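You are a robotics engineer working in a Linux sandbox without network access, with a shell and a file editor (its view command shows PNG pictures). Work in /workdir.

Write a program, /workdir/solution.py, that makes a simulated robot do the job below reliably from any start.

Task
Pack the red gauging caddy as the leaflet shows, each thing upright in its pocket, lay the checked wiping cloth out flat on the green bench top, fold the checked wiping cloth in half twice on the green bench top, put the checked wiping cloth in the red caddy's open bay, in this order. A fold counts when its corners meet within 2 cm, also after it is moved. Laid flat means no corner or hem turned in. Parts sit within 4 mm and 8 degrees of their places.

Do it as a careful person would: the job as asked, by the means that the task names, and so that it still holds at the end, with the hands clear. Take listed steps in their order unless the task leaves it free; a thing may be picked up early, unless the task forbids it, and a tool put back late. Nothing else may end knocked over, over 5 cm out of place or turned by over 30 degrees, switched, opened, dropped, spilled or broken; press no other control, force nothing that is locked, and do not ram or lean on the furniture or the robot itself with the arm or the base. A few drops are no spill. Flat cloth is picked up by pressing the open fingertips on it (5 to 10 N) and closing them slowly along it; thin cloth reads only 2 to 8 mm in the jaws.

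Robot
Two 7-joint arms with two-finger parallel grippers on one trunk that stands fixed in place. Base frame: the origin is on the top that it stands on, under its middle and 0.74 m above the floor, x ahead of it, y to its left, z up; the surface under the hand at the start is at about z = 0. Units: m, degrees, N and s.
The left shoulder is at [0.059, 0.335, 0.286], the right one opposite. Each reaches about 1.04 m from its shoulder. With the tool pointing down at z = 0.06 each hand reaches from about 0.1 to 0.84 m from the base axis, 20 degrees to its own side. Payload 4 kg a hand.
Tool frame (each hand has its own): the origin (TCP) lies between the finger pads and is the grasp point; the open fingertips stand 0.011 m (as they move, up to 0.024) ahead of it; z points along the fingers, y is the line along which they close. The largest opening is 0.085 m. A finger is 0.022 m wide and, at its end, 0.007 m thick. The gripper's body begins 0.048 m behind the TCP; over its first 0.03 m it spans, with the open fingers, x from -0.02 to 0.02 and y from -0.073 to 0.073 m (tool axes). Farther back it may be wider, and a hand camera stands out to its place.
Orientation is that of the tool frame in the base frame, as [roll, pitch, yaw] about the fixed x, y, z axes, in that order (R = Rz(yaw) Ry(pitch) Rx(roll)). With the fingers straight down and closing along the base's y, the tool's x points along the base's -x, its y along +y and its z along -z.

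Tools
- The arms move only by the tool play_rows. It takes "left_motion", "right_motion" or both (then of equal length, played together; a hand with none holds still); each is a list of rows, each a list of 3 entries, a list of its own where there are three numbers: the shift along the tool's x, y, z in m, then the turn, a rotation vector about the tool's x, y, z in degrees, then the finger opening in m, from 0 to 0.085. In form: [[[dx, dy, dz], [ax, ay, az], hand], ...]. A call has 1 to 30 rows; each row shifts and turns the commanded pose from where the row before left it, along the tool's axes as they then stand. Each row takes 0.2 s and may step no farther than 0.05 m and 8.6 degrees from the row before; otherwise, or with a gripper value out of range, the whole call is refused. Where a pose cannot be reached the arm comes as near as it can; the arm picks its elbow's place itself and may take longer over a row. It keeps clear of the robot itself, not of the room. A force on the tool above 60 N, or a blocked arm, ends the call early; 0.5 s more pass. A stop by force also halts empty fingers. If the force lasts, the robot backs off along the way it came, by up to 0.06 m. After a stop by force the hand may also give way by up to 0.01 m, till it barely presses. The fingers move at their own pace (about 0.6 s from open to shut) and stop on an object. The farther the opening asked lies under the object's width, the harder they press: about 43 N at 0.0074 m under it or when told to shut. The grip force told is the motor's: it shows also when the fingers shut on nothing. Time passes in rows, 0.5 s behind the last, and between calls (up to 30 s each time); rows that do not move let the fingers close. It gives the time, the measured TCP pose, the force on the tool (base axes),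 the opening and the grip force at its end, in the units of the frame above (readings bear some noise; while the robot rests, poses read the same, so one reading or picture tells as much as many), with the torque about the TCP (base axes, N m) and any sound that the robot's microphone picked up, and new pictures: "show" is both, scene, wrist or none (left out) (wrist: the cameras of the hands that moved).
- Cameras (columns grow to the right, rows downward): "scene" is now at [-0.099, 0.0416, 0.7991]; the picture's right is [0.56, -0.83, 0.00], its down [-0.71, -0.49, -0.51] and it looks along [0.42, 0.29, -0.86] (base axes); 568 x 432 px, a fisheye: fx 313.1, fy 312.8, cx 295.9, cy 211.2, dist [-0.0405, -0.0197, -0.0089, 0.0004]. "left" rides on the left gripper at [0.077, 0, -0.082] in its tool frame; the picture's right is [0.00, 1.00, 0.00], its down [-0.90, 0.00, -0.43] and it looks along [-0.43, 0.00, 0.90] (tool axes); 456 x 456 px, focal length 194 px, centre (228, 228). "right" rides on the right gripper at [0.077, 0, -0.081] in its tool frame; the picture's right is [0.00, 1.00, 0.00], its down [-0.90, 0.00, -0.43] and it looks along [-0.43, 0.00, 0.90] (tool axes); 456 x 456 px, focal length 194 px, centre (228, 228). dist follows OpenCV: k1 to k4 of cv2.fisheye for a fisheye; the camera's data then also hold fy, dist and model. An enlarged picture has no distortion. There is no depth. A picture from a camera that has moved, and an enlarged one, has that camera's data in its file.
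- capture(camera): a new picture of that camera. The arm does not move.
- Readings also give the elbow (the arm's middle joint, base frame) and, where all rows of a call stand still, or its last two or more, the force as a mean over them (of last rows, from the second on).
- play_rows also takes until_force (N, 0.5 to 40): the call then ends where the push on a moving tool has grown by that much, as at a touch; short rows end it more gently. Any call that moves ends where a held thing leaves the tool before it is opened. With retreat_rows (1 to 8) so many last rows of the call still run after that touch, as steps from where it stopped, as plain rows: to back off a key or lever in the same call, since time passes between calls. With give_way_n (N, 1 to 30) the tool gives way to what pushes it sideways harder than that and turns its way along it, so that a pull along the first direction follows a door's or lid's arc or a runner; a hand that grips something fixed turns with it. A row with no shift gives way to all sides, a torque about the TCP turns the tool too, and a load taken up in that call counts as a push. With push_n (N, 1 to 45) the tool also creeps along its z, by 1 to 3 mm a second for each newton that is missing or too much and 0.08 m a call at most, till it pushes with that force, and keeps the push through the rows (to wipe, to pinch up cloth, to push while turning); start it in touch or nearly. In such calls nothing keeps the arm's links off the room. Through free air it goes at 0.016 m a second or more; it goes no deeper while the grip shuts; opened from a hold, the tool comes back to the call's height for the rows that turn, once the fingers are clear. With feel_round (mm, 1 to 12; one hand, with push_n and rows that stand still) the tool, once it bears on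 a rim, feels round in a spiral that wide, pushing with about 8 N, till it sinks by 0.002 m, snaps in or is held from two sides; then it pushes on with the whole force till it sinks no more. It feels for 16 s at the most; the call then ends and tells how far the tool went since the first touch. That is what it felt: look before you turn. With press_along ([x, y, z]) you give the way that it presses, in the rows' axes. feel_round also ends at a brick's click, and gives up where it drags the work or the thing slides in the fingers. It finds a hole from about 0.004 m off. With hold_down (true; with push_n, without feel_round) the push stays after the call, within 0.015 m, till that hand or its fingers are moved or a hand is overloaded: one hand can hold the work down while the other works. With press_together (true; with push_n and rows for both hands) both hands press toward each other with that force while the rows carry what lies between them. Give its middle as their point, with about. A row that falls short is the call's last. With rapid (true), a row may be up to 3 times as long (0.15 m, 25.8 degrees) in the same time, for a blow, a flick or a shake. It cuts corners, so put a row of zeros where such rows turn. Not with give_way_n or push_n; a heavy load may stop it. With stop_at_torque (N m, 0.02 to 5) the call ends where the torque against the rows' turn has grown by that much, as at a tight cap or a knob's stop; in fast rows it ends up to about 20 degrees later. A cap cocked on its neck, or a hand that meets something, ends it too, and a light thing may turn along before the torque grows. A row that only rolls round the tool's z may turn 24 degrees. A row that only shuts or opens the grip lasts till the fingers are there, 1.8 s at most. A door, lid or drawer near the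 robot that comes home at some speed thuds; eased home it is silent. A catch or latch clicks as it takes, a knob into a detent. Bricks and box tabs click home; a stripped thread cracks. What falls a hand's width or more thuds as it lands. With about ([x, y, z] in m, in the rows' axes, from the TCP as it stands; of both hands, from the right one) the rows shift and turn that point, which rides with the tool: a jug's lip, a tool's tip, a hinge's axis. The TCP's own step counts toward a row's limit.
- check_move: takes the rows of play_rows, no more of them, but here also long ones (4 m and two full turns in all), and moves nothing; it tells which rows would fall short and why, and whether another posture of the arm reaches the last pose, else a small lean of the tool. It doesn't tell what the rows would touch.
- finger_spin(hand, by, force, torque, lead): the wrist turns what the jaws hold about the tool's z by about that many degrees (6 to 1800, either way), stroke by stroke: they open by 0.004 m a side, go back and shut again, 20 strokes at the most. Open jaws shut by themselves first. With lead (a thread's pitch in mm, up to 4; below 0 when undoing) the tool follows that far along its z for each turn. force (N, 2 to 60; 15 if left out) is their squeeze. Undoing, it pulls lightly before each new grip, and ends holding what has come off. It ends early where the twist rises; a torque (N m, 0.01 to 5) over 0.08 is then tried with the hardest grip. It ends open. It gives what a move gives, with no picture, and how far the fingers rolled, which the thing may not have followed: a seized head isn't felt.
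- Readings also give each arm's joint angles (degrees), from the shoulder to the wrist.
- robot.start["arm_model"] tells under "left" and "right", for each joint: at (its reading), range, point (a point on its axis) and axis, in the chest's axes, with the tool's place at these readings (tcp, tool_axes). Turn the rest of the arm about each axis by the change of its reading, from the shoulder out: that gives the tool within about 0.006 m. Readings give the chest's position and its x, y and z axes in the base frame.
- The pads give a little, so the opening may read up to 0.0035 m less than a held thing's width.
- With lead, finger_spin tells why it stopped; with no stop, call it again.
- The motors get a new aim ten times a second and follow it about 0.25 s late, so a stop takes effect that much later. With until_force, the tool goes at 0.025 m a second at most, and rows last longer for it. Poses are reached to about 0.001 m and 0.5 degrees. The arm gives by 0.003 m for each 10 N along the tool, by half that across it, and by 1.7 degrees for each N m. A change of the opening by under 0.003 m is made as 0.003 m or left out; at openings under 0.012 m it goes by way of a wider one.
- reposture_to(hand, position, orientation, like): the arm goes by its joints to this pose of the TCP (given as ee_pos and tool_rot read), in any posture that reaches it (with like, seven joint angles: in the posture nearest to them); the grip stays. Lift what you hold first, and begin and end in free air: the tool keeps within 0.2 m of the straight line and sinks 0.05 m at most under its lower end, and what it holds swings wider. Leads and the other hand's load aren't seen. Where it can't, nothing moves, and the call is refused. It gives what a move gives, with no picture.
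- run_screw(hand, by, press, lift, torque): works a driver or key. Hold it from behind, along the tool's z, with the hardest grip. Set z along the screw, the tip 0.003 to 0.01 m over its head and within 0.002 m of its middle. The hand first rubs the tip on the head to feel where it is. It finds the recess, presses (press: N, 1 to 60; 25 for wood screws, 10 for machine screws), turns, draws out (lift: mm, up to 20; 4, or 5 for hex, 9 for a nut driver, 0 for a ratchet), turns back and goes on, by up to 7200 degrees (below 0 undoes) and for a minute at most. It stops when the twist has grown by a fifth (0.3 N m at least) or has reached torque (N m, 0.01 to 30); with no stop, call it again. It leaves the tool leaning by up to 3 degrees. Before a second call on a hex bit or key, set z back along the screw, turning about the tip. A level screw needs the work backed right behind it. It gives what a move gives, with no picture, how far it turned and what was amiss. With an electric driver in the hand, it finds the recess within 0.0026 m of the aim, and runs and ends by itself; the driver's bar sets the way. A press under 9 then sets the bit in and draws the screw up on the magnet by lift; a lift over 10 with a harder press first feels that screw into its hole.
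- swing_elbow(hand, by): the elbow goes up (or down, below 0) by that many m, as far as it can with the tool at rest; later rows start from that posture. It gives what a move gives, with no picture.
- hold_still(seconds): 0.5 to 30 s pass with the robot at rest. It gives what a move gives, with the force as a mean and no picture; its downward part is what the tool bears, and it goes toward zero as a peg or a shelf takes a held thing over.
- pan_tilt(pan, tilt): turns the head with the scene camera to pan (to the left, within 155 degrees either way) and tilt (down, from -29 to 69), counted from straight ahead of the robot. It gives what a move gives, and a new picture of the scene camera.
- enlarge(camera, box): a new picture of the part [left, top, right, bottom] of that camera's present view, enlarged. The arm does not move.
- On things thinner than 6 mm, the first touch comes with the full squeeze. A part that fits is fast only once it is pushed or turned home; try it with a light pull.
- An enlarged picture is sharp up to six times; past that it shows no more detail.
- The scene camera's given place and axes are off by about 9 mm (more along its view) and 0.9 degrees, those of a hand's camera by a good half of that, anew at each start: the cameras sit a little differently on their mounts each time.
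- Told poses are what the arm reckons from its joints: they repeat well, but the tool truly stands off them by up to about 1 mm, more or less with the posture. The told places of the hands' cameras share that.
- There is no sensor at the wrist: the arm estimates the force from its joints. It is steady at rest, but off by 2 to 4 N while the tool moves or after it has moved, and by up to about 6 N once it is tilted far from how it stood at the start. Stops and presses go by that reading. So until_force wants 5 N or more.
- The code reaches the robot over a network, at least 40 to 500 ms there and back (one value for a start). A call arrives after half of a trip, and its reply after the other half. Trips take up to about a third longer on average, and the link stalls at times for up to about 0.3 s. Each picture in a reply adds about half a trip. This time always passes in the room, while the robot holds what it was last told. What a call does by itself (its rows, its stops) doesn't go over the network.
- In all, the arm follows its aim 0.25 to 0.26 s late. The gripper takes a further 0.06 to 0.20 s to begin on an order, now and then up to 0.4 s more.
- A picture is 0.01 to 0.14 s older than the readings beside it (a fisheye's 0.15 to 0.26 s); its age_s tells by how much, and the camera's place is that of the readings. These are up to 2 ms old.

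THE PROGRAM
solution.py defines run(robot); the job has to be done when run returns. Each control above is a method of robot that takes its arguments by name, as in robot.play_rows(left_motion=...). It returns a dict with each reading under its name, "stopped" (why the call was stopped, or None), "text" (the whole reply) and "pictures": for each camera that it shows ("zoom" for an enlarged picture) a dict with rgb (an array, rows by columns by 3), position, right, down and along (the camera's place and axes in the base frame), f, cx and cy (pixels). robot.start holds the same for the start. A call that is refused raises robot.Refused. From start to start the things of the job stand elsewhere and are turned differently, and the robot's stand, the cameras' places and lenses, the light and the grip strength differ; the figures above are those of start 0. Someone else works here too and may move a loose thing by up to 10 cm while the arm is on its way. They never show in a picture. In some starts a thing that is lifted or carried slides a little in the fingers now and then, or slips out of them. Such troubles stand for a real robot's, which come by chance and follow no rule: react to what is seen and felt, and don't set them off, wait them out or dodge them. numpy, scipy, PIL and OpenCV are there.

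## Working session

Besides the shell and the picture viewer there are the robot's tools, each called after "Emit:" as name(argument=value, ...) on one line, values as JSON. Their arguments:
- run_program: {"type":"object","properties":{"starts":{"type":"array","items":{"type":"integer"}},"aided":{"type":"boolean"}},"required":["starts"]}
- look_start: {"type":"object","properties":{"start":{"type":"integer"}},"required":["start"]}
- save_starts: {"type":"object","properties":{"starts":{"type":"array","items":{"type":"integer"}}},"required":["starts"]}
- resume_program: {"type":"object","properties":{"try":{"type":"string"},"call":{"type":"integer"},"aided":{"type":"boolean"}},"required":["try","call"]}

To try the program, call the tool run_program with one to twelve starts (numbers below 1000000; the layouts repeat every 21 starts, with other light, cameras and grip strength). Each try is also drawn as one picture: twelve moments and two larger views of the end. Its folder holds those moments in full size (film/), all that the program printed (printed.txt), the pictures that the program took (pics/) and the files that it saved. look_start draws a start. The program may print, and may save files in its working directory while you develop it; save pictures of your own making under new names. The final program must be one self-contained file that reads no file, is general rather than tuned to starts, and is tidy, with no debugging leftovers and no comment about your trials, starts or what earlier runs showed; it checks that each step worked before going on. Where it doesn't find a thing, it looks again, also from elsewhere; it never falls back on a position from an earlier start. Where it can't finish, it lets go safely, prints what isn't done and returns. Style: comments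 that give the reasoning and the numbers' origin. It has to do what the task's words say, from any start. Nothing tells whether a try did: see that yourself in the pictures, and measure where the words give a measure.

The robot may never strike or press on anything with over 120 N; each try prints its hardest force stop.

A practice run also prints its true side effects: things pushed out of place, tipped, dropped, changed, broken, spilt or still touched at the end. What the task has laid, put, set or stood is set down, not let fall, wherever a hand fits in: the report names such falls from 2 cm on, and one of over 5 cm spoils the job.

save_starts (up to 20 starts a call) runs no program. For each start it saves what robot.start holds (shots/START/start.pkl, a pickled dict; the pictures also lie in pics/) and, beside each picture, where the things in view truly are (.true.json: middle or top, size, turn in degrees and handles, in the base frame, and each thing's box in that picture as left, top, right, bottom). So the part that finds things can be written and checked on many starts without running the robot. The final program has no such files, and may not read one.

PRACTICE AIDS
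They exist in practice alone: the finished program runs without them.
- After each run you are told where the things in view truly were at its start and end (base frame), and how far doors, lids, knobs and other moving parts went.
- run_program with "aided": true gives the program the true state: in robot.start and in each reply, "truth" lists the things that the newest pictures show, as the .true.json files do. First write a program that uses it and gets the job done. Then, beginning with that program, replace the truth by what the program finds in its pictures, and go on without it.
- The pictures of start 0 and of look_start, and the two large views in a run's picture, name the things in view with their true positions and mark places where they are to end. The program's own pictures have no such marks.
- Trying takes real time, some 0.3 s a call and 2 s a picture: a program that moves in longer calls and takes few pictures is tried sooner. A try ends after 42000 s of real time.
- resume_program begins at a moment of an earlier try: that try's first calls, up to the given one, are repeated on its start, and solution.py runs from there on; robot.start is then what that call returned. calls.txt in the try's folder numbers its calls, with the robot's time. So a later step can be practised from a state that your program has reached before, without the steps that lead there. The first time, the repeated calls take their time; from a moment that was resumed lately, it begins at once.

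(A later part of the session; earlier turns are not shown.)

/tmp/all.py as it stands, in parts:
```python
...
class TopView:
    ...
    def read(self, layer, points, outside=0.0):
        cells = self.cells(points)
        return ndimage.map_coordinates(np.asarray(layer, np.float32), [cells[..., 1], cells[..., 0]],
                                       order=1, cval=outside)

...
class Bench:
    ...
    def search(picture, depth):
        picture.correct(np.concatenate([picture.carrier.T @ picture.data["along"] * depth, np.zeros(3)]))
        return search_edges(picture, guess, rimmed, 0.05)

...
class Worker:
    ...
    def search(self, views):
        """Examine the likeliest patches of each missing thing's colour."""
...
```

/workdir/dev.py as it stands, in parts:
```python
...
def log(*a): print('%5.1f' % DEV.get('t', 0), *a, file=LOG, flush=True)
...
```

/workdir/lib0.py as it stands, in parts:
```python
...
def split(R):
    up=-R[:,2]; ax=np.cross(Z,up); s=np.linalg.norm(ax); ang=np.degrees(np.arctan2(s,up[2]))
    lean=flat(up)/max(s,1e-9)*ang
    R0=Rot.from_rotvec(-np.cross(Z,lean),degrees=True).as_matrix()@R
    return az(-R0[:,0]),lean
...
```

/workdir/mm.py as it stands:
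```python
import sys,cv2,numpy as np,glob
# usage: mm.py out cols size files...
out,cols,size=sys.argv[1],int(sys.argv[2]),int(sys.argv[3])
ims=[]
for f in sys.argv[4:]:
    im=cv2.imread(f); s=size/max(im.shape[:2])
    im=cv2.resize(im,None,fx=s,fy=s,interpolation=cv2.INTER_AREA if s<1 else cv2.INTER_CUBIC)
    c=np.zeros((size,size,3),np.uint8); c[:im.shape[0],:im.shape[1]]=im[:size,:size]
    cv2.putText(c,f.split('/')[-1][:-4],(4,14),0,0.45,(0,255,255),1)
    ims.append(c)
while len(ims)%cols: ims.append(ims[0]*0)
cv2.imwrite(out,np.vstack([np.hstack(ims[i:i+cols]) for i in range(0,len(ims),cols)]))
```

View /tmp/a.png

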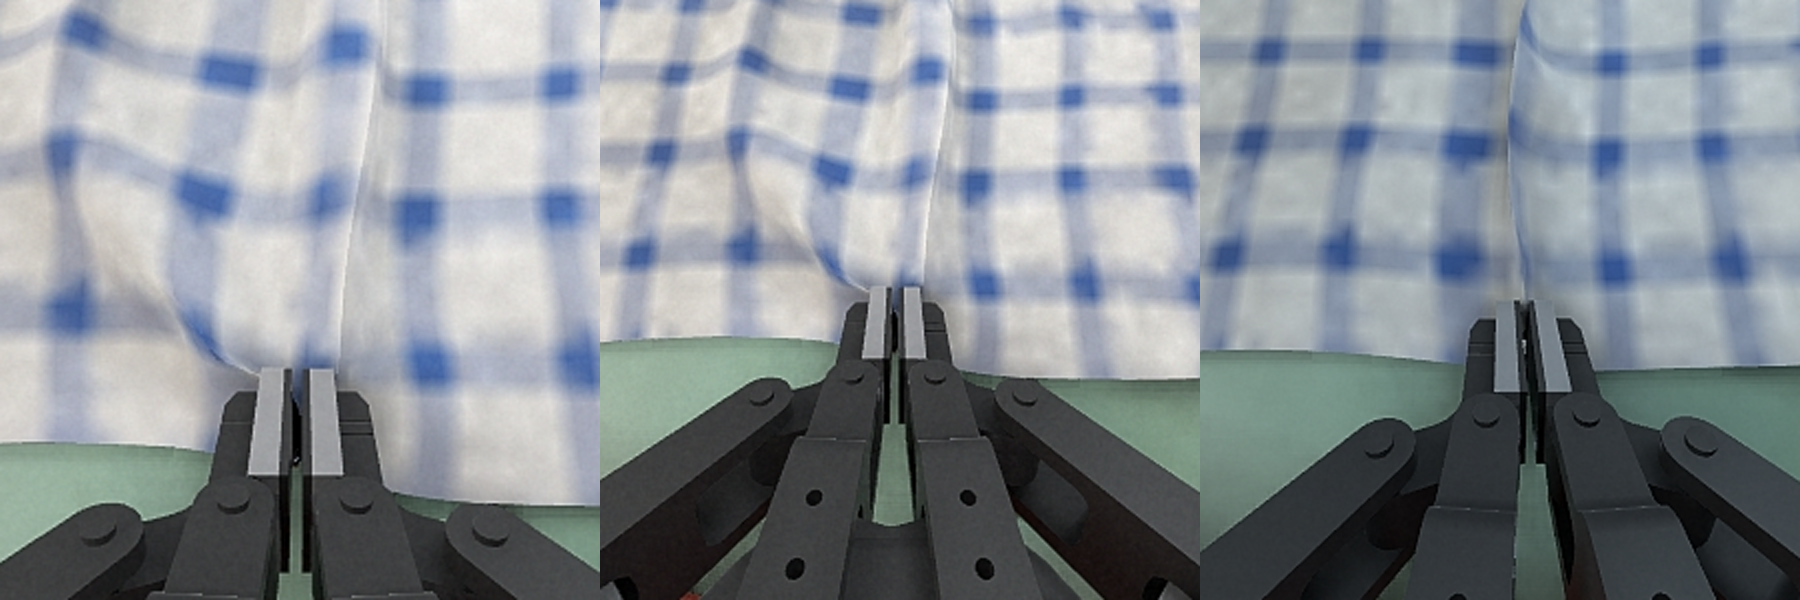

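```bash
cd /workdir && python - <<'EOF'
import cv2,numpy as np,json
ims=[]
for run in ['029_start85','029_start86','030_start89','030_start98','030_start88','030_start96','030_start100','029_start91']:
    D=[json.loads(l) for l in open('runs/%s/data.jsonl'%run)]
    R=[d for d in D if d['tag']=='fold_once' and d['camera']=='right' and 'Z' not in d['file'] and d['width']>.05]
    i=cv2.imread('runs/%s/%s'%(run,R[-1]['file']))[60:330,78:378].astype(np.float32)
    lo,hi=np.percentile(i[:150],(1,99.5)); i=np.clip((i-lo*.8)/(hi-lo*.8)*255,0,255).astype(np.uint8)
    i=cv2.resize(i,(450,405),interpolation=cv2.INTER_CUBIC); cv2.putText(i,run,(4,398),0,.6,(0,0,255),2); ims.append(i)
cv2.imwrite('/tmp/a.png',np.vstack([np.hstack(ims[:4]),np.hstack(ims[4:])]))
EOF
```

```text
(no output)
```

View /tmp/a.png

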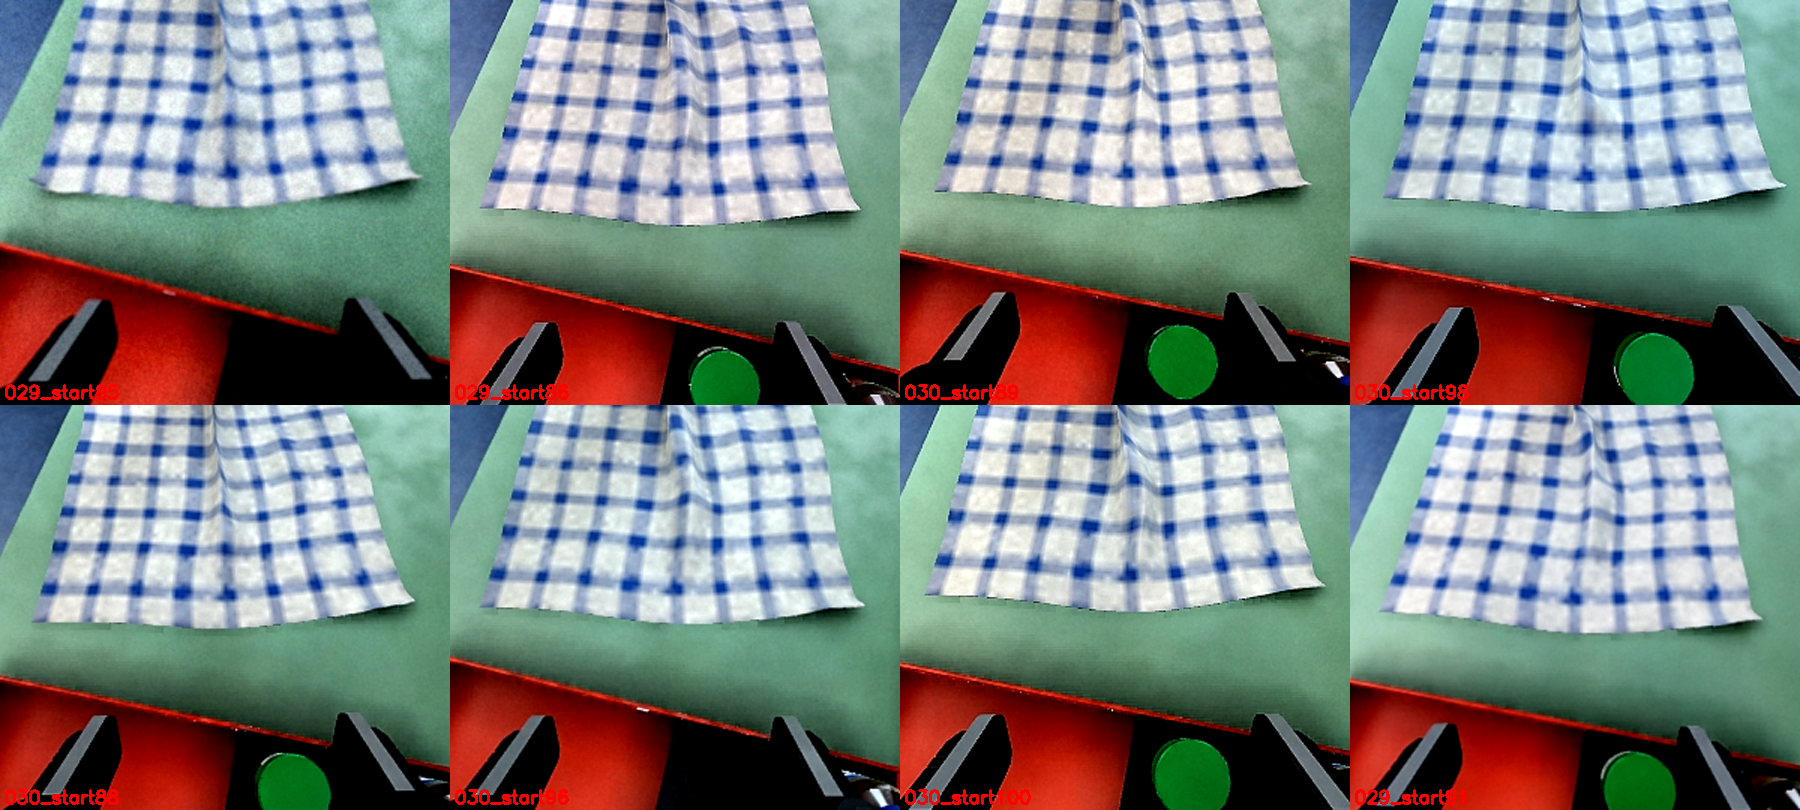

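```bash
cd /workdir && ls runs/028_start69 | grep -v png | head; grep -n "HEM_INSET =\|MID_SHIFT =" -r src_029 runs/028_start69/*.py runs/029_start85/*.py 2>/dev/null; grep -h "hem right sides\|hem left sides" runs/028_start*/log.txt | cut -c1-90; ls runs | sed 's/_start.*//' | uniq -c | tail -12; grep -n "def fold1" -A28 lib5.py lib6.py | head -90
```

```text
calls.txt
data.jsonl
film
log.txt
pics
printed.txt
solution.py
src_029/p6.py:10:HEM_INSET = {"left": 0.0125, "right": 0.0145}
src_029/p6.py:11:MID_SHIFT = {"left": -0.002, "right": -0.002}
runs/028_start69/solution.py:1645:MID_SHIFT = {"left": -0.002, "right": -0.002}
runs/029_start85/solution.py:1678:HEM_INSET = {"left": 0.0125, "right": 0.0145}
runs/029_start85/solution.py:1679:MID_SHIFT = {"left": -0.002, "right": -0.002}
391.9   hem left sides [1 1] pinch - true middle -13.4,-2.0 hem len 310
410.5   hem right sides [1 1] pinch - true middle 8.8,-1.5 hem len 319
482.7   hem left sides [1 1] pinch - true middle -16.9,-2.4 hem len 312
496.3   hem right sides [1 1] pinch - true middle 3.9,-1.8 hem len 318
550.6   hem left sides [1 1] pinch - true middle -13.3,-3.5 hem len 313
577.9   hem right sides [1 1] pinch - true middle 5.5,-1.0 hem len 318
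381.1   hem left sides [1 1] pinch - true middle -15.3,-1.2 hem len 309
397.6   hem right sides [1 1] pinch - true middle 9.1,-2.6 hem len 318
349.1   hem left sides [1 1] pinch - true middle -13.5,-1.7 hem len 310
364.0   hem right sides [1 1] pinch - true middle 8.5,-1.4 hem len 319
421.1   hem left sides [1 1] pinch - true middle -11.3,-2.8 hem len 312
443.6   hem right sides [1 1] pinch - true middle 5.8,-0.8 hem len 316
375.9   hem left sides [1 1] pinch - true middle -14.9,-2.8 hem len 308
397.4   hem right sides [1 1] pinch - true middle 7.6,-1.1 hem len 319
454.1   hem left sides [1 1] pinch - true middle -15.2,-3.2 hem len 311
479.3   hem right sides [1 1] pinch - true middle 4.3,-2.9 hem len 316
415.1   hem left sides [1 1] pinch - true middle -13.9,-1.4 hem len 312
436.8   hem right sides [1 1] pinch - true middle 8.8,-1.3 hem len 318
      1 018
     12 019
     12 020
     12 021
     12 022
     12 023
     12 024
     12 025
     12 026
     12 028
     11 029
     12 030
```

```bash
cd /workdir && sed -n '1640,1700p' runs/028_start69/solution.py | grep -n "MID_SHIFT\|0.016\|0.02\b\|point = " ; cat e17.py | head -70; grep -h "pairs\|PAIR" runs/02[1-6]_start*/log.txt | head -3
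```

```text
6:MID_SHIFT = {"left": -0.002, "right": -0.002}
9:PAGE_RISE = ((0.005, 0.016, 45), (0.02, 0.03, 85), (0.045, 0.045, 115), (0.08, 0.072, 122), (0.108, 0.1, 120))
13:STOWING = ((0.174, 0.22), (0.164, 0.185), (0.104, 0.165), (0.044, 0.125), (-0.008, 0.07), (-0.052, 0.016))
47:        point = flat(middle.world([-0.0125 if hand == "left" else 0.0205, MID_SHIFT[hand], 0]))
60:            near = sheet.world([0.02 - SIDE / 2, 0, 0])
def land(b,h,p,R,w):
    p=flat(p); b.go(h,[(at_tip(p+Z*0.04,R,w),R,w),(at_tip(p+Z*0.009,R,w),R,w)])
    b.go(h,[(at_tip(p-Z*0.006,R,w),R,w)],until_force=5.0); return b.pose(h)[0][2]-at_tip(p,R,w)[2]
def mountain1(b,w,shift):
    C=corners(b.last); m,th=square(C); e=dirn(th); d=np.cross(Z,e)
    far=flat(C[0]+C[3])/2; near=flat(C[1]+C[2])/2; near=near-d*np.clip(np.linalg.norm(flat(C[0]-C[3]))-np.linalg.norm(flat(C[1]-C[2])),0,0.006)/2
    log('  mids',mm([(far-m)@e,(far-m)@d,(near-m)@e,(near-m)@d]),'hems %.0f %.0f'%(np.linalg.norm(flat(C[0]-C[3]))*1000,np.linalg.norm(flat(C[1]-C[2]))*1000))
    th=az(far-near); e=dirn(th); d=np.cross(Z,e)
    pl,pr=far-e*0.014-d*shift,near+e*0.016-d*shift; span=np.linalg.norm(pl-pr)-0.002
    def hands(p,th,z,lean):
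        e=dirn(th); RL,RR=ori(th+180,-e*18),ori(th+180,-e*lean); return (at_tip(p+e*span+Z*z,RL),RL),(at_tip(p+Z*z,RR),RR)
    lean=next(a for a in range(38,60) if wdist('right',*hands(pr,th,0,a)[1])<0.703)
    (_,RL),(_,RR)=hands(pr,th,0,lean); log('  M1 pr',mm(pr@BM.T),'lean',lean); need(lean<49,'reach')
    zl=land(b,'left',pl,RL,w)
    b.go('right',[(at_tip(pr-d*0.05-e*0.04+Z*0.16,RR),RR,w),(at_tip(pr-e*0.01+Z*0.08,RR),RR,w)]); zr=land(b,'right',pr,RR,w)
    log('  landed %.1f %.1f'%(zl*1000,zr*1000),mm((b.pose('left')[0]-at_tip(pl,RL,w))@BM.T),mm((b.pose('right')[0]-at_tip(pr,RR,w))@BM.T),b.last['left_ft_force'],b.last['right_ft_force'])
    rows=[[[0,0,0],[0,0,0],float(x)] for x in [w,w]+list(np.arange(w-0.009,0.011,-0.009))+[0,0]]
    r=b.last=b.r.play_rows(left_motion=rows,right_motion=rows); b.g={'left':0,'right':0}
    log('  nips %.1f %.1f'%(r['left_grip_width']*1000,r['right_grip_width']*1000),r['left_ft_force'],r['right_ft_force'],r['stopped'])
    b.r.enlarge(camera='left',box=[168,200,288,320]); b.r.enlarge(camera='right',box=[168,200,288,320])
    need(min(r['left_grip_width'],r['right_grip_width'])>0.0013,'pinch')
    p1=uv(0.64,0.066); th1=55; d1=dirn(th1+90)
    def both(path,g=0.0,**k):
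        W=[hands(pr+(p1-pr)*f+d1*s,th+(th1-th)*f,z,lean+(42-lean)*f) for s,z,f in path]; go2(b,[(*x[0],g) for x in W],[(*x[1],g) for x in W],**k)
    both([(-0.01,0.04,0),(-0.06,0.11,.5),(-0.11,0.155,1),(-0.135,0.155,1)]); absl(b,'hang')
    both([(-0.13,0.14,1),(-0.09,0.12,1),(-0.04,0.08,1),(0.01,0.035,1),(0.03,0.008,1)],step=0.012); offs(b,'M0',[(2,1),(3,0)],-d1)
    both([(0.03,0.008,1)]*4+[(0.03,0.06,1)],0.04); offs(b,'M1',[(2,1),(3,0)],-d1)
    RR=b.pose('right')[1]; b.go('right',[(at_tip(p1-d1*0.02-e*0.05+Z*0.17,RR),RR,0)]); b.go('right',[(uv(0.30,-0.08,0.22),b.Rspy,0)]); b.cam=b.r.capture(camera='right')['pictures']['right']
    C=corners(b.last); need(np.linalg.norm(C[0]-C[3])<0.05 and np.linalg.norm(C[1]-C[2])<0.05,'fold 1')
def tipat2(p,psi,lean): R=ori(psi,lean); return (p-R[:,2]*0.024,R,0)
def stow9(b,e,d,off,diag,over=0.032):
    C=corners(b.last); need(np.linalg.norm(C[:,None]-C[None],axis=2).max()<0.07,'fold 2'); m=flat(C.mean(0))+d*0.080-e*0.078
    turn=wrap(az(V)-az(-d)); a=turn+np.clip(turn,-3,3); u0=0.71
    M=uv(u0,EDGE+over-0.08); slide2(b,m,e,[(uv(u0,0.15),a),(M,a)],z0=0.05); spread(b,'slid'); absl(b,'slid'); top(b,'over')
    uc=corners(b.last).mean(0)@U; ug=uc-0.079+off
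    t=uv(ug,EDGE+0.005,0.004); psi=faces(b,t,-V,12,w=0.065,pics=False); spread(b,'held')
    b.go('left',[tipat2(flat(t)-V*x+Z*z,psi,V*(90-min(p,90))) for x,z,p in RISE[2]+[(0.115,0.16,90),(0.10,0.22,90)]],step=0.015); spread(b,'hang')
    ue=0.455+off
    b.go('left',[tipat2(uv(0.60,0.29,0.225),psi,Z*0),tipat2(uv(ue+diag,0.32,0.22),psi,Z*0),tipat2(uv(ue+diag,0.31,0.185),psi,Z*0)],step=0.025); spread(b,'over'); spy(b,uv(ue-0.04,.29,.10),80)
    P=[(uv(ue+diag*f,v),z) for v,z,f in[(.25,.165,.9),(.19,.125,.6),(.13,.07,.3),(.08,.016,0)]]; W=[tipat2(p+Z*z,psi,near_lean(p,z+0.024)) for p,z in P]
    b.go('left',W[:2],step=0.015); spread(b,'wall'); spy(b,uv(ue-0.04,.22,.07),80); b.go('left',W[2:],step=0.012); spread(b,'down'); spy(b,uv(ue-0.04,.15,.03),110)
    p,R=b.pose('left'); q=p+Z*0.003+V*0.016; b.go('left',[(p+V*0.007,R,0.018),(q,R,0.036),(q,R,0.036),(q,R,0.036),(q+Z*0.03,R,0.036),(q+Z*0.08,R,0.036)],step=0.012)
    spread(b,'BAY'); absl(b,'BAY'); log('outline',[mm(np.array(c)@BM.T) for c in cloth(b.last)['corners']])
    top(b,'bay',uv(0.50,0.146),0.22)
def pre(b,kind,h,w,shift):
    watch(b); b.Rspy=b.pose('right')[1]; top(b,'start')
    C=corners(b.last); m,th=square(C,(1,3)); err=45+20-th
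    slide2(b,m,flat(C[3]-C[1]),[(uv(0.79,0.095),err+np.clip(err*0.4,-6,6))]); top(b,'slid')
    flapA(b,0.65,0.03,0.006)
    for i in range(3):
        C=corners(b.last); m,th=square(C,(1,3))
        if sq(m,th)[0]@V>EDGE+0.015: slide2(b,m-V*0.04,U,[(uv(0.79,0.09)-V*0.04,0)]); top(b,'back')
        err=plough(b,0,kind if i==0 else 1,h if i==0 else 0.0055); top(b,'stroked')
        if err<0.025 and corners(b.last)[0,2]<0.02: break
    tow(b,1,0.025); top(b,'towed')
    place(b,uv(0.645,0.072)); need(cloth(b.last)['lies_open']>0.9,'not flat'); top(b,'flat')
    R=ori(235,-dirn(55)*40); b.last=b.r.reposture_to(hand='right',position=uv(0.45,0.02,0.22).tolist(),orientation=Rot.from_matrix(R).as_euler('xyz',degrees=True).tolist(),like=[65,40,25,85,-30,35,13]); log('POST',b.last['right_joint angles'])
    mountain1(b,w,shift)
def run(robot):
    global L
    L=0.316
    b=Bot(robot); v=ticket(12,'e17'); w=[0.040,0.045][v%2]; shift=[-0.002,0.002,0.0][(v//2)%3]; off=[0.035,0.048][v//6]; diag=[0,-0.035,-0.035,0][v%4]; a=[0.05,0.06][(v//3)%2]
    log('VAR w',w,'shift',shift,'a',a,'off',off,'diag',diag)
    try:
        pre(b,0,0.008,w,shift); top(b,'strip')
        turn_strip(b,uv(0.735,EDGE+0.034-0.158),135); top(b,'edge')
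        e,d=fold2(b,1,a,15,aim=-0.002,side=0.003); top(b,'f2'); stow9(b,e,d,off,diag)
    except Abort: pass
```

```bash
cd /workdir && for b in 020 021 022 023 026; do echo "== $b"; grep -hE "^ *[0-9.]* *M1 |M1 +[-0-9]" runs/${b}_start*/log.txt | grep -v " pr " | cut -c1-60 | tr '\n' ';'; echo; done; grep -n "pl,pr=" e1[2-7].py | cut -c1-150; sed -n '/def mountain1/,/^def /p' e15.py | head -24 | cut -c1-220
```

```text
== 020
M1 2-1:8,-9,12 3-0:5,-11,6 0.53 0.02;M1 2-1:17,-8,11 3-0:5,-11,5 0.53 0.025;M1 2-1:15,-9,10 3-0:13,-11,3 0.54 0.024;M1 2-1:11,-12,12 3-0:5,-14,6 0.53 0.017;M1 2-1:8,-8,11 3-0:3,-11,5 0.53 0.016;M1 2-1:16,-9,12 3-0:2,-11,5 0.53 0.027;M1 2-1:13,-6,12 3-0:9,-9,5 0.52 0.026;
== 021
M1 2-1:8,-5,12 3-0:10,-3,3 0.52 0.017;M1 2-1:10,-6,11 3-0:5,-7,3 0.52 0.017;M1 2-1:9,-8,6 3-0:5,-5,3 0.52 0.017;M1 2-1:8,-3,11 3-0:7,-5,3 0.52 0.017;M1 2-1:10,-8,11 3-0:7,-3,3 0.52 0.017;M1 2-1:5,-6,10 3-0:6,-7,3 0.52 0.018;M1 2-1:6,-12,10 3-0:21,-11,2 0.54 0.019;M1 2-1:13,-6,8 3-0:10,-7,3 0.53 0.018;M1 2-1:8,-8,11 3-0:7,-8,3 0.53 0.016;M1 2-1:14,-7,12 3-0:8,-8,3 0.53 0.017;M1 2-1:6,-5,12 3-0:8,-5,3 0.52 0.018;
== 022
M1 2-1:6,-7,11 3-0:8,-4,3 0.53 0.017;M1 2-1:5,-7,8 3-0:8,-5,3 0.53 0.017;M1 2-1:6,-8,11 3-0:6,-12,3 0.53 0.017;M1 2-1:10,-5,10 3-0:9,-2,3 0.53 0.017;M1 2-1:9,-7,10 3-0:9,-9,2 0.53 0.016;M1 2-1:20,-25,13 3-0:5,-10,3 0.51 0.018;M1 2-1:8,-5,11 3-0:10,-3,3 0.53 0.017;M1 2-1:10,-3,12 3-0:9,-2,3 0.52 0.018;M1 2-1:21,-7,7 3-0:15,-5,1 0.53 0.016;
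== 023
M1 2-1:22,-3,9 3-0:13,-5,2 0.53 0.028;M1 2-1:5,-5,12 3-0:5,-3,3 0.52 0.017;M1 2-1:8,-2,10 3-0:1,2,3 0.52 0.017;M1 2-1:9,-5,11 3-0:12,1,3 0.53 0.018;M1 2-1:3,-5,11 3-0:6,-2,3 0.52 0.017;M1 2-1:5,-4,10 3-0:2,1,3 0.52 0.017;M1 2-1:9,-5,10 3-0:9,1,3 0.52 0.016;M1 2-1:7,-7,12 3-0:12,-3,3 0.53 0.017;M1 2-1:6,-3,11 3-0:11,-1,3 0.52 0.017;M1 2-1:8,-4,12 3-0:7,-3,3 0.52 0.018;M1 2-1:12,1,16 3-0:9,4,3 0.52 0.017;M1 2-1:4,-6,11 3-0:7,-5,3 0.52 0.017;
== 026

e15.py:3:    pl,pr=m+e*(L/2-0.014),m-e*(L/2-0.016); span=L-0.032
e16.py:3:    pl,pr=m+e*(L/2-0.014),m-e*(L/2-0.016); span=L-0.032
e17.py:9:    pl,pr=far-e*0.014-d*shift,near+e*0.016-d*shift; span=np.linalg.norm(pl-pr)-0.002
def mountain1(b,w,shift):
    C=corners(b.last); m,th=square(C); e=dirn(th); d=np.cross(Z,e); m=m-d*shift
    pl,pr=m+e*(L/2-0.014),m-e*(L/2-0.016); span=L-0.032
    def hands(p,th,z,lean):
        e=dirn(th); RL,RR=ori(th+180,-e*18),ori(th+180,-e*lean); return (at_tip(p+e*span+Z*z,RL),RL),(at_tip(p+Z*z,RR),RR)
    lean=next(a for a in range(38,60) if wdist('right',*hands(pr,th,0,a)[1])<0.703)
    (_,RL),(_,RR)=hands(pr,th,0,lean); log('  M1 pr',mm(pr@BM.T),'lean',lean); need(lean<49,'reach')
    need(nip(b,'left',pl,RL,w)>0.0012,'left pinch')
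    b.go('right',[(at_tip(pr-d*0.05-e*0.04+Z*0.16,RR),RR,w),(at_tip(pr-e*0.01+Z*0.08,RR),RR,w)]); need(nip(b,'right',pr,RR,w)>0.0012,'right pinch')
    p1=uv(0.64,0.066); th1=55; d1=dirn(th1+90)
    def both(path,g=0.0,**k):
        W=[hands(pr+(p1-pr)*f+d1*s,th+(th1-th)*f,z,lean+(42-lean)*f) for s,z,f in path]; go2(b,[(*x[0],g) for x in W],[(*x[1],g) for x in W],**k)
    both([(-0.01,0.04,0),(-0.06,0.11,.5),(-0.11,0.155,1),(-0.135,0.155,1)]); absl(b,'hang')
    both([(-0.13,0.14,1),(-0.09,0.12,1),(-0.04,0.08,1),(0.01,0.035,1),(0.03,0.008,1)],step=0.012); offs(b,'M0',[(2,1),(3,0)],-d1)
    both([(0.03,0.008,1)]*4+[(0.03,0.06,1)],0.04); offs(b,'M1',[(2,1),(3,0)],-d1)
    RR=b.pose('right')[1]; b.go('right',[(at_tip(p1-d1*0.02-e*0.05+Z*0.17,RR),RR,0)]); b.go('right',[(uv(0.30,-0.08,0.22),b.Rspy,0)]); b.cam=b.r.capture(camera='right')['pictures']['right']
    C=corners(b.last); need(np.linalg.norm(C[0]-C[3])<0.05 and np.linalg.norm(C[1]-C[2])<0.05,'fold 1')
def stow6(b,e,d,over,path):
```

```bash
cd /workdir && for f in runs/028_start*/log.txt runs/029_start*/log.txt runs/030_start*/log.txt; do r=$(sed -n '/== fold_once/,/== fold_again/p' $f); a=$(echo "$r" | grep -E "#[0-9]+ right" | tail -1 | sed -E 's/ +/ /g; s/stopped.*//'); b=$(echo "$r" | grep "pinch right" | tail -1 | awk '{print $1,$NF}'); c=$(echo "$r" | grep "CL both" | sed -n 2p | awk '{print $6}'); j=$(echo "$r" | grep "hem right sides" | tail -1 | sed -E 's/.*len [0-9]+//'); [ -n "$c" ] && echo "$(echo $f | cut -c6-16) $a | $b | $c $j"; done; grep -n "def nip" -A8 lib*.py | tail -12 | cut -c1-220
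```

```text
028_start69 406.8 #240 right 394.2,504.5,25.3 w 37.7 F [1.8 0. 1.1]  | 410.5 4.3 | -4,-17 
028_start71 566.8 #303 right 390.9,501.3,24.1 w 38.4 F [-0.9 1.3 2.3]  | 577.9 2.3 | -4,-14 
028_start72 395.0 #241 right 393.8,501.9,25.6 w 37.6 F [-1.3 3.4 -0.4]  | 397.6 2.1 | -3,-18 
028_start73 436.8 #287 right 386.3,520.1,24.1 w 38.1 F [0.4 0.7 0.5]  | 443.6 2.7 | -10,-1 
028_start76 389.9 #243 right 391.8,504.4,25.6 w 37.5 F [ 4. -1.1 0.9]  | 397.4 2.4 | -3,-12 
028_start77  | 479.3 3.0 | -6,-12 
028_start78 429.4 #267 right 389.1,504.6,25.2 w 38.0 F [-0.5 -1.8 2.8]  | 436.8 2.3 | -6,-16 
029_start79 362.1 #244 right 393.5,494.0,26.5 w 38.5 F [-1.6 -0.9 2.2]  | 368.9 2.5 | -5,-13  [ 76.  76.  21.  37. -14.  30. -11.]
029_start80 343.7 #242 right 394.5,498.2,26.2 w 38.5 F [-1.2 -1.8 -0.3]  | 350.6 2.5 | -7,-4  [ 78.  78.  23.  34.  -9.  31. -22.]
029_start81 399.3 #248 right 396.2,496.8,27.3 w 38.5 F [ 1.4 -0.2 -2. ]  | 406.4 2.5 | -10,-9  [ 76.  77.  18.  35.  -9.  31. -14.]
029_start82 356.9 #231 right 393.0,493.3,26.4 w 37.7 F [ 1.5 -0.8 0.7]  | 363.9 2.3 | -7,-14  [ 74.  76.  16.  36. -12.  31.  -8.]
029_start83 429.4 #242 right 397.5,494.8,26.5 w 38.4 F [-0.7 -2.3 0.2]  | 441.3 2.5 | -6,-7  [ 75.  76.  17.  38. -12.  27. -10.]
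029_start84 527.9 #272 right 390.7,496.8,25.5 w 38.1 F [0.8 0.2 0.1]  | 535.1 2.5 | -10,-4  [ 72.  76.   4.  38.  12.  27. -24.]
029_start85 449.3 #272 right 393.0,501.8,25.8 w 37.6 F [-0.3 1.5 0.2]  | 456.8 3.6 | -21,-39  [ 71.  77.   4.  33.   7.  31. -17.]
029_start86 461.6 #284 right 392.2,495.6,25.1 w 38.1 F [ 1.1 -0.9 1.4]  | 468.4 2.4 | 1,-28  [ 76.  76.  19.  37. -13.  30. -11.]
029_start91  | 439.1 2.2 | -4,-10  [ 77.  77.  20.  38.  -9.  28. -18.]
029_start92 434.3 #252 right 392.0,506.9,25.5 w 37.6 F [0. 0.9 1.3]  | 437.3 2.3 | -6,-7  [ 80.  79.  27.  36. -11.  28. -25.]
029_start95  | 416.1 2.3 | -5,-5  [ 76.  77.  21.  36. -19.  30.  -4.]
030_start10 862.2 #447 right 395.4,497.2,25.5 w 38.5 F [ 0.2 -0.8 3.8]  | 878.3 3.3 | -6,-10  [ 71.  77.   1.  34.  16.  32. -26.]
030_start10 999.2 #502 right 393.7,493.7,26.3 w 38.0 F [-2. 2.4 0.8]  | 1006.4 2.8 | -8,-5  [ 72.  76.   2.  37.  15.  30. -25.]
030_start10 526.5 #282 right 392.8,493.5,24.1 w 38.1 F [ 0.8 -0.5 0.4]  | 533.4 3.2 | -5,-8  [ 76.  76.  20.  38. -16.  29.  -8.]
030_start88 537.0 #340 right 394.7,499.2,25.7 w 38.4 F [-0.5 -0.8 0.9]  | 543.8 2.6 | -3,-11  [ 75.  76.  16.  38.  -6.  26. -16.]
030_start89 839.8 #447 right 396.3,499.8,26.6 w 38.3 F [ 0.8 0.5 -0.1]  | 847.0 2.0 | -3,-31  [ 71.  77.  -2.  35.  21.  30. -28.]
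030_start93 594.7 #359 right 395.5,507.2,26.0 w 37.4 F [-1.8 -0.2 0.4]  | 601.6 2.5 | -4,-6  [ 74.  77.  11.  36.   3.  26. -21.]
030_start96 318.7 #164 right 394.3,495.2,27.0 w 38.3 F [ 3.4 -0.6 2.7]  | 325.9 2.9 | -7,-4  [ 72.  76.   5.  38.  10.  28. -22.]
030_start97 824.7 #462 right 392.2,493.8,26.5 w 38.4 F [ 0.6 -0.4 1.3]  | 827.1 1.9 | -6,-7  [ 75.  76.  20.  36. -18.  32.  -4.]
030_start98 551.9 #362 right 391.5,494.4,26.0 w 37.4 F [ 0.7 -1.9 3.9]  | 558.9 2.5 | -2,-8  [ 76.  76.  19.  37. -10.  30. -16.]
030_start99 387.1 #200 right 393.8,497.3,26.8 w 37.4 F [-2.6 1.2 -1.4]  | 398.9 2.3 | -5,-4  [ 76.  77.  18.  35.  -9.  31. -15.]
lib3.py-26-def flapA(b,hf,over_,slack):
lib3.py-27-    k=2
--
lib5.py:3:def nip(b,h,p,R,w,force=6,z0=0.04,end=0.0):
lib5.py-4-    p=flat(p); b.go(h,[(at_tip(p+Z*z0,R,w),R,w),(at_tip(p+Z*0.009,R,w),R,w)])
lib5.py-5-    b.go(h,[(at_tip(p-Z*0.006,R,w),R,w)],until_force=5.0); q=b.pose(h)[0]; z=q[2]-at_tip(p,R,w)[2]
lib5.py-6-    ws=list(np.arange(w-0.009,max(0.011,end+0.003),-0.009))+[end]
lib5.py-7-    r=b.last=b.r.play_rows(**{h+'_motion':[[[0,0,0],[0,0,0],w]]*2+[[[0,0,0],[0,0,0],float(x)] for x in ws]},push_n=force,press_along=(R.T@-Z).tolist()); b.g[h]=end
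lib5.py-8-    log('  nip',h,'w %.0f touch %.1f -> %.1f'%(w*1000,z*1000,r[h+'_grip_width']*1000),r['stopped'] or '')
lib5.py-9-    return r[h+'_grip_width']
lib5.py-10-def mountain1(b,w,lean,drift):
lib5.py-11-    C=corners(b.last); m,th=square(C); e=dirn(th); d=np.cross(Z,e)
```

```bash
cd /workdir && for f in runs/028_start*/log.txt runs/029_start*/log.txt runs/030_start*/log.txt; do r=$(sed -n '/== spread/,/== fold_once/p' $f); [ -n "$r" ] && echo "$(echo $f | sed -E 's/runs.(...)_start([0-9]+).*/\1 \2/') $(echo "$r" | awk '/ pinch left/{printf "P%s ",$NF} /see #/{printf "a%s ",$5} /CL brushed/{printf "B "} / slide /{printf "S "} / flaps /{s=$0; gsub(/.*flaps /,"",s); gsub(/reach /,"",s); gsub(/ err [-0-9.,]*/,"",s); gsub(/\x27/,"",s); printf "%s ",s}')"; done
```

```text
028 43 a1.32 [109] B a1.56 [] 
028 50 a1.35 [80] B a1.42 [] 
028 69 a0.69 [215, 172] S a0.68 [214, 202] P2.9 a0.88 [171] B a0.96 [] S a0.97 
028 70 a0.68 [211, 174] S a0.67 [218, 170] P2.8 a0.88 [164, 47] B a0.92 [47] B a0.93 [] S a0.94 
028 71 a0.69 [213, 200] S a0.68 [217, 169] P2.0 a0.88 [170] B a0.96 [] S a0.97 
028 72 a0.69 [214, 172] S a0.68 [214, 169] P2.3 a0.88 [171] B a0.96 [] S a0.97 
028 73 a0.68 [212, 172] S a0.68 [212, 200] P2.4 a0.88 [169] B a0.96 [] S a0.98 
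028 74 a0.68 [213, 173] S a0.69 [212, 172] S a0.70 [215, 171] S a0.70 [214, 171] S a0.69 [214, 171] S a0.69 [215, 171] S a0.69 [215, 171] S a0.92 [118, 113] S a0.74 [228, 148] S a0.68 [216, 169] S a0.69 [217, 168] S a0.69 [215, 169] S 
028 75 a0.68 [215, 172] S a0.68 [215, 201] P2.6 a0.81 [169, 87] B a0.88 [78] B a0.89 [] S a0.87 
028 76 a0.69 [214, 173] S a0.68 [213, 174] P2.4 a0.88 [171] B a0.96 [] S a0.97 
028 77 a0.68 [213, 198] S a0.68 [216, 171] P2.2 a0.87 [169] B a0.95 [] S a0.97 
028 78 a0.69 [214, 199] S a0.68 [217, 170] P1.7 a0.88 [169] B a0.96 [] S a0.98 
029 79 a0.69 [216, 172] S a0.68 [213, 201] P2.5 a0.87 [170] B a0.95 [] S a0.97 
029 80 a0.69 [214, 199] S a0.68 [217, 170] P1.4 a0.88 [170] B a0.96 [] S a0.97 
029 81 a0.69 [214, 172] S a0.68 [218, 169] P2.5 a0.87 [170] B a0.95 [] S a0.97 
029 82 a0.69 [213, 198] S a0.68 [215, 169] P2.3 a0.87 [163, 51] B a0.94 [] S a0.97 
029 83 a0.69 [215, 172] S a0.68 [220, 168] P2.5 a0.87 [161, 55] B a0.95 [] S a0.98 
029 84 a0.69 [214, 172] S a0.68 [214, 171] P2.8 a0.88 [170] B a0.96 [] S a0.97 
029 85 a0.68 [214, 198] S a0.68 [213, 197] P2.3 a0.80 [171, 84] B a0.88 [78] B a0.97 [] S a0.98 
029 86 a0.69 [214, 198] S a0.68 [214, 169] P2.4 a0.88 [172] B a0.96 [] S a0.97 
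029 91 a0.68 [213, 172] S a0.67 [217, 170] P2.2 a0.88 [170] B a0.95 [] S a0.97 
029 92 a0.69 [213, 199] S a0.68 [216, 170] P2.3 a0.88 [171] B a0.93 [] S a0.91 
029 95 a0.67 [205, 202] S a0.67 [216, 171] P2.3 a0.87 [160, 57] B a0.95 [] S a0.97 
030 100 a0.68 [214, 172] S a0.68 [214, 174] P1.9 a0.88 [170] B a0.96 [] S a0.97 
030 101 a0.68 [214, 199] S a0.68 [216, 170] P3.7 a0.88 [169] B a0.96 [] S a0.97 
030 102 a0.68 [213, 199] S a0.67 [218, 170] P2.4 a0.86 [172] B a0.95 [] S a0.97 
030 88 a0.68 [213, 199] S a0.68 [213, 171] P2.6 a0.87 [167] B a0.95 [] S a0.96 
030 89 a0.69 [215, 199] S a0.68 [211, 197] P2.3 a0.88 [171] B a0.96 [] S a0.97 
030 90 a0.68 [215, 172] S a0.68 [214, 201] P3.2 a0.78 [172, 100] B a0.80 [106] B a0.82 [15] B a0.82 [52] B a0.80 [61] S a0.87 [] S a0.87 
030 93 a0.68 [214, 200] S a0.67 [219, 168] P2.5 a0.87 [163, 45] B a0.93 [] S a0.94 
030 94 a0.68 [274, 213] 
030 96 a0.68 [215, 172] S a0.68 [213, 201] P3.6 a0.87 [169] B a0.95 [] S a0.97 
030 97 a0.69 [215, 172] S a0.68 [213, 201] P1.9 a0.88 [169] B a0.97 [] S a0.98 
030 98 a0.68 [214, 198] S a0.68 [214, 172] P2.5 a0.88 [170] B a0.95 [] S a0.97 
030 99 a0.68 [213, 199] S a0.67 [216, 170] P2.7 a0.88 [169] B a0.96 [] S a0.97 
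```

```bash
cd /workdir && R=runs/030_start90; python mm.py /tmp/a.png 4 400 $R/p421_leftZ.png $R/p440_leftZ.png $R/p449_leftZ.png $R/p455_leftZ.png $R/p467_leftZ.png $R/p475_leftZ.png $R/p483_leftZ.png $R/p491_leftZ.png
```

```text
(no output)
```

View /tmp/a.png

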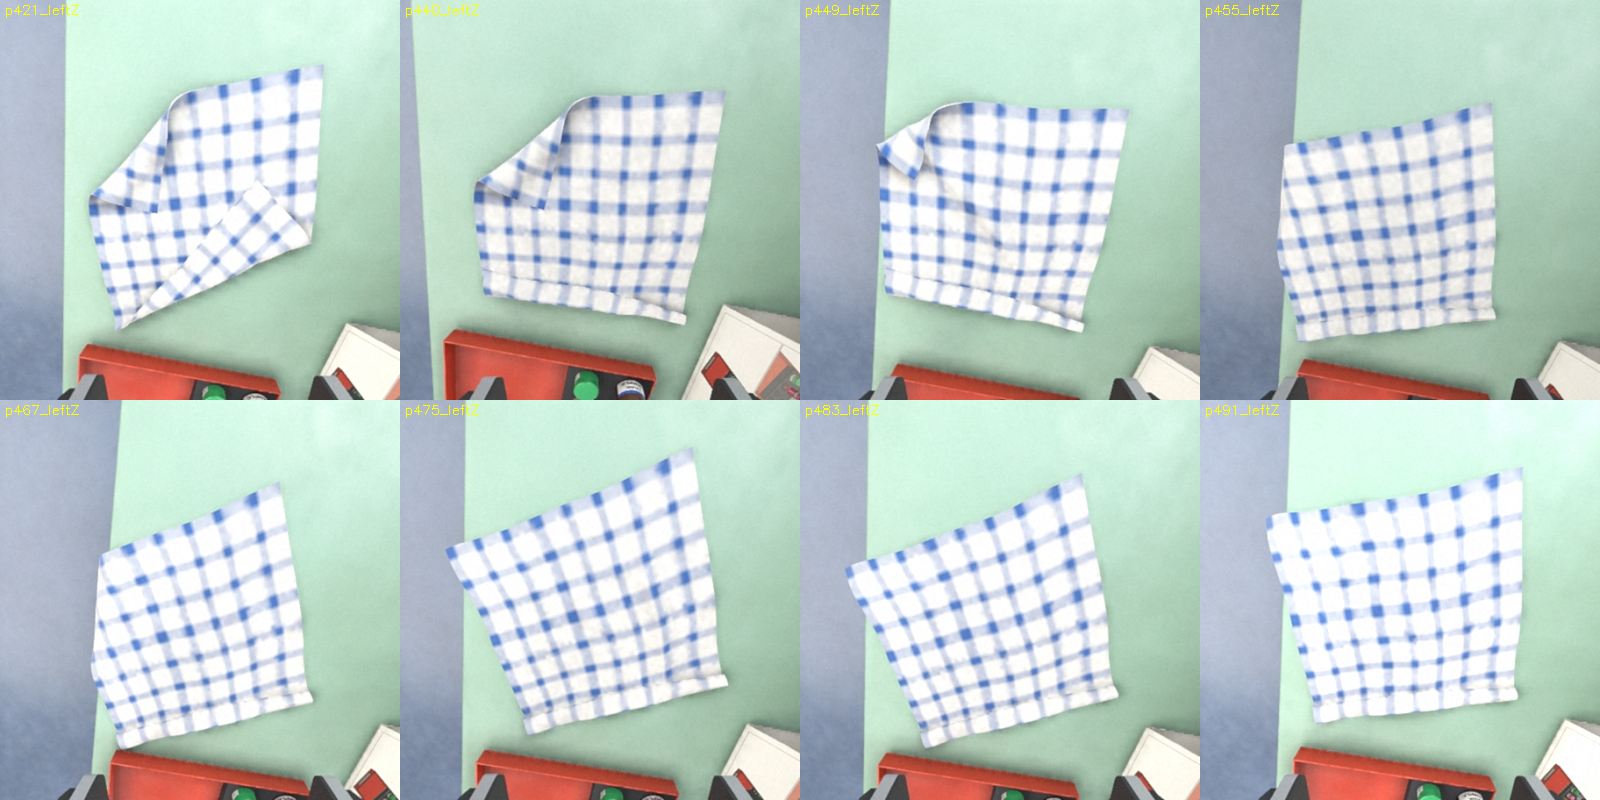

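```bash
cd /workdir && cat > t14.py <<'EOF'
import re,sys,glob,numpy as np
np.set_printoptions(linewidth=200)
def pts(l): return np.array([[int(x) for x in p.split(',')] for p in re.findall(r'-?\d+,-?\d+,-?\d+',l)])[-4:]
for f in sorted(sum((glob.glob('runs/%s_start*/log.txt'%b) for b in sys.argv[1:]),[])):
    L=open(f).read().split('== spread')
    if len(L)<2: continue
    L=L[1].split('== fold_once')[0].split('\n'); out=f.split('/')[1].replace('_start',' '); last=None
    for l in L:
        if ' sheet ' in l and 'CL' not in l: yaw=re.search(r'yaw (\S+)',l).group(1)
        if ' pinch left' in l: out+=' y%s w%s at %s'%(yaw,l.split()[-1],(pts(l)[0]-last[2])[:2])
        if 'CL turned' in l: c=pts(l); out+=' | T d0 %s d3 %s d1 %s c2z %d'%((c[0]-last[0])[:2],(c[3]-last[3])[:2],(c[1]-last[1]),c[2,2])
        if 'CL brushed' in l: c=pts(l); out+=' | B %s'%(c[3]-last[3])[:2]
        if ' CL ' in l: last=pts(l)
    print(re.sub(r'\[ +','[',re.sub(' +',' ',out)))
EOF
python t14.py 028 029 030; grep -n "def flapA" -A26 lib3.py lib4.py lib5.py lib6.py | tail -28 | cut -c1-240
```

```text
028 43 | B [0 0]
028 50 | B [-2 0]
028 69 y22.4 w2.9 at [-19 -8] | T d0 [-10 -18] d3 [-24 -38] d1 [-11 -1 -10] c2z 11 | B [-1 -1]
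028 70 y22.8 w2.8 at [-18 -7] | T d0 [-14 -24] d3 [-31 -50] d1 [-10 8 -7] c2z 15 | B [35 59] | B [0 0]
028 71 y19.6 w2.0 at [-19 -5] | T d0 [-16 -31] d3 [-41 -62] d1 [-10 6 -7] c2z 14 | B [0 -1]
028 72 y23.7 w2.3 at [-20 -7] | T d0 [-14 -22] d3 [-20 -35] d1 [-11 1 -7] c2z 10 | B [0 -3]
028 73 y22.4 w2.4 at [-19 -7] | T d0 [-12 -22] d3 [-26 -42] d1 [-12 0 -8] c2z 15 | B [0 -2]
028 74
028 75 y22.9 w2.6 at [-18 -8] | T d0 [-16 -30] d3 [-40 -62] d1 [61 5 -6] c2z 15 | B [15 24] | B [-16 41]
028 76 y24.8 w2.4 at [-17 -9] | T d0 [-10 -18] d3 [-20 -37] d1 [-10 -2 -7] c2z 10 | B [0 -1]
028 77 y21.8 w2.2 at [-19 -8] | T d0 [-13 -23] d3 [-35 -52] d1 [-8 6 -7] c2z 16 | B [0 -1]
028 78 y21.0 w1.7 at [-18 -5] | T d0 [-15 -26] d3 [-31 -51] d1 [-10 5 -7] c2z 1 | B [3 7]
029 79 y21.1 w2.5 at [-19 -4] | T d0 [-10 -17] d3 [-25 -36] d1 [-8 0 -8] c2z 11 | B [-1 -1]
029 80 y21.0 w1.4 at [-19 -5] | T d0 [-18 -32] d3 [-50 -72] d1 [-11 12 -7] c2z 1 | B [1 -2]
029 81 y22.1 w2.5 at [-17 -6] | T d0 [-14 -25] d3 [-35 -55] d1 [-8 8 -7] c2z 17 | B [-1 -1]
029 82 y22.0 w2.3 at [-18 -6] | T d0 [-10 -21] d3 [-23 -37] d1 [-8 2 -7] c2z 10 | B [10 28]
029 83 y21.8 w2.5 at [-19 -7] | T d0 [-15 -21] d3 [-27 -41] d1 [-9 6 -7] c2z 10 | B [9 21]
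029 84 y23.2 w2.8 at [-18 -6] | T d0 [-12 -22] d3 [-28 -49] d1 [-10 6 -7] c2z 16 | B [-1 -1]
029 85 y22.6 w2.3 at [-19 -7] | T d0 [-16 -34] d3 [-35 -58] d1 [61 7 -5] c2z 14 | B [8 16] | B [-1 6]
029 86 y20.8 w2.4 at [-18 -6] | T d0 [-12 -23] d3 [-18 -31] d1 [-11 -4 -7] c2z 11 | B [-1 -1]
029 91 y22.6 w2.2 at [-17 -7] | T d0 [-16 -37] d3 [-43 -73] d1 [-9 5 -7] c2z 13 | B [-1 -1]
029 92 y19.7 w2.3 at [-18 -4] | T d0 [-12 -21] d3 [-24 -41] d1 [-8 5 -7] c2z 10 | B [42 55]
029 95 y21.8 w2.3 at [-18 -6] | T d0 [-12 -19] d3 [-26 -39] d1 [-8 6 -7] c2z 10 | B [14 37]
030 100 y20.4 w1.9 at [-18 -6] | T d0 [-10 -23] d3 [-28 -45] d1 [-8 -1 -7] c2z 10 | B [0 -2]
030 101 y21.2 w3.7 at [-18 -7] | T d0 [-12 -24] d3 [-35 -55] d1 [-8 9 -7] c2z 10 | B [0 0]
030 102 y22.0 w2.4 at [-18 -7] | T d0 [-14 -22] d3 [-31 -48] d1 [-9 6 -7] c2z 14 | B [1 0]
030 88 y22.3 w2.6 at [-20 -7] | T d0 [-12 -24] d3 [-22 -37] d1 [-11 -3 -7] c2z 11 | B [25 43]
030 89 y23.0 w2.3 at [-21 -7] | T d0 [-15 -31] d3 [-38 -57] d1 [-14 0 -8] c2z 15 | B [-1 0]
030 90 y21.8 w3.2 at [-19 -5] | T d0 [-22 -36] d3 [-47 -66] d1 [72 4 -9] c2z 14 | B [45 69] | B [-15 56] | B [0 0] | B [-21 41]
030 93 y21.2 w2.5 at [-17 -7] | T d0 [-15 -20] d3 [-27 -41] d1 [-11 8 -7] c2z 11 | B [34 61]
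030 94
030 96 y22.4 w3.6 at [-20 -8] | T d0 [-11 -17] d3 [-30 -41] d1 [-10 3 -8] c2z 15 | B [0 -2]
030 97 y24.4 w1.9 at [-17 -7] | T d0 [-8 -21] d3 [-23 -46] d1 [-8 3 -7] c2z 13 | B [16 26]
030 98 y22.4 w2.5 at [-18 -7] | T d0 [-16 -26] d3 [-34 -52] d1 [-11 2 -7] c2z 17 | B [0 -2]
030 99 y21.2 w2.7 at [-17 -6] | T d0 [-15 -23] d3 [-36 -53] d1 [-11 9 -7] c2z 16 | B [-1 -1]
lib3.py:26:def flapA(b,hf,over_,slack):
lib3.py-27-    k=2
lib3.py-28-    for a,c2,w in[(12,14,32),(12,12,30),(14,16,36),(10,16,32)]:
lib3.py-29-        C=corners(b.last); T=sq(*square(C,(1,3))); (e,n),(e1,n1),d=hems(C,k,T)
lib3.py-30-        p=flat(C[k])+e*a/1000+n*c2/1000; turn=wrap(az(e1)-az(e))
lib3.py-31-        psi,g=grab(b,p,n,w/1000,turn); C1=corners(b.last)
lib3.py-32-        b.go('left',[(p+Z*0.06+d*0.012+e*0.005,ori(psi),0)],step=0.02); C2=corners(b.last)
lib3.py-33-        mv=np.linalg.norm(C2[3]-C1[3]); ok=C2[k,2]>0.015 and mv<0.008 and g<0.0045
lib3.py-34-        log('TRY',k,(a,c2,w),'g %.1f z %.0f mv %.0f'%(g*1000,C2[k,2]*1000,mv*1000),ok)
lib3.py-35-        if ok:
lib3.py-36-            q=T[k]+e1*(a/1000+slack)+n1*(c2+w/2)/1000-n1*over_
lib3.py-37-            swing(b,p,q,hf*np.linalg.norm(T[k]-p)/2,psi,turn,zend=0.008,first=2); release(b,0,-n1); iron(b,q+n1*0.04,-n1)
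lib3.py-38-            C=corners(b.last); log('FLAP',k,'err',mm((C[k]-T[k])@BM.T),'open',cloth(b.last)['lies_open']); top(b,'flap2'); break
lib3.py-39-        b.go('left',[(p+Z*0.03,None,0),(p+Z*0.03,None,0.04),(p+Z*0.06,None,0.04)],step=0.02)
lib3.py-40-    for s in(0.05,0.15,0.25):
lib3.py-41-        if cloth(b.last)['lies_open']>0.85: return
lib3.py-42-        C=corners(b.last); e=unit(flat(C[2]-C[1])); o=np.cross(e,Z); iron(b,flat(C[1])+e*s-o*0.028,o,0.08); log('PLOUGH',s,cloth(b.last)['lies_open']); top(b,'plough')
lib3.py-43-def place(b,M,TH):
lib3.py-44-    for i in range(4):
lib3.py-45-        C=corners(b.last); m,th=square(C); log('FLAT m',mm(m@BM.T),'th %.0f'%(th-45),'short',mm([L/2**.5-np.linalg.norm(flat(C[k])-m) for k in range(4)]),'z',mm(C[:,2]),cloth(b.last)['lies_open'],cloth(b.last)['top_z'])
lib3.py-46-        if i==3 or np.linalg.norm(M-m)<0.012 and abs(th-TH)<5: return
lib3.py-47-        d=unit(M-m); o=d*min(0.06,np.linalg.norm(M-m))
lib3.py-48-        slide(b,m+o,np.cross(Z,d),M+rotz(o,TH-th),np.clip(TH-th,-25,25))
lib3.py-49-def mountain1(b,w,lean,kind):
lib3.py-50-    C=corners(b.last); m,th=square(C); e=dirn(th); d=np.cross(Z,e)
lib3.py-51-    pl,pr=m+e*(L/2-0.014),m-e*(L/2-0.016); RL,RR=ori(th+180),ori(th+180,-e*lean)
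lib3.py-52-    nip(b,'left',pl,RL,w)
```

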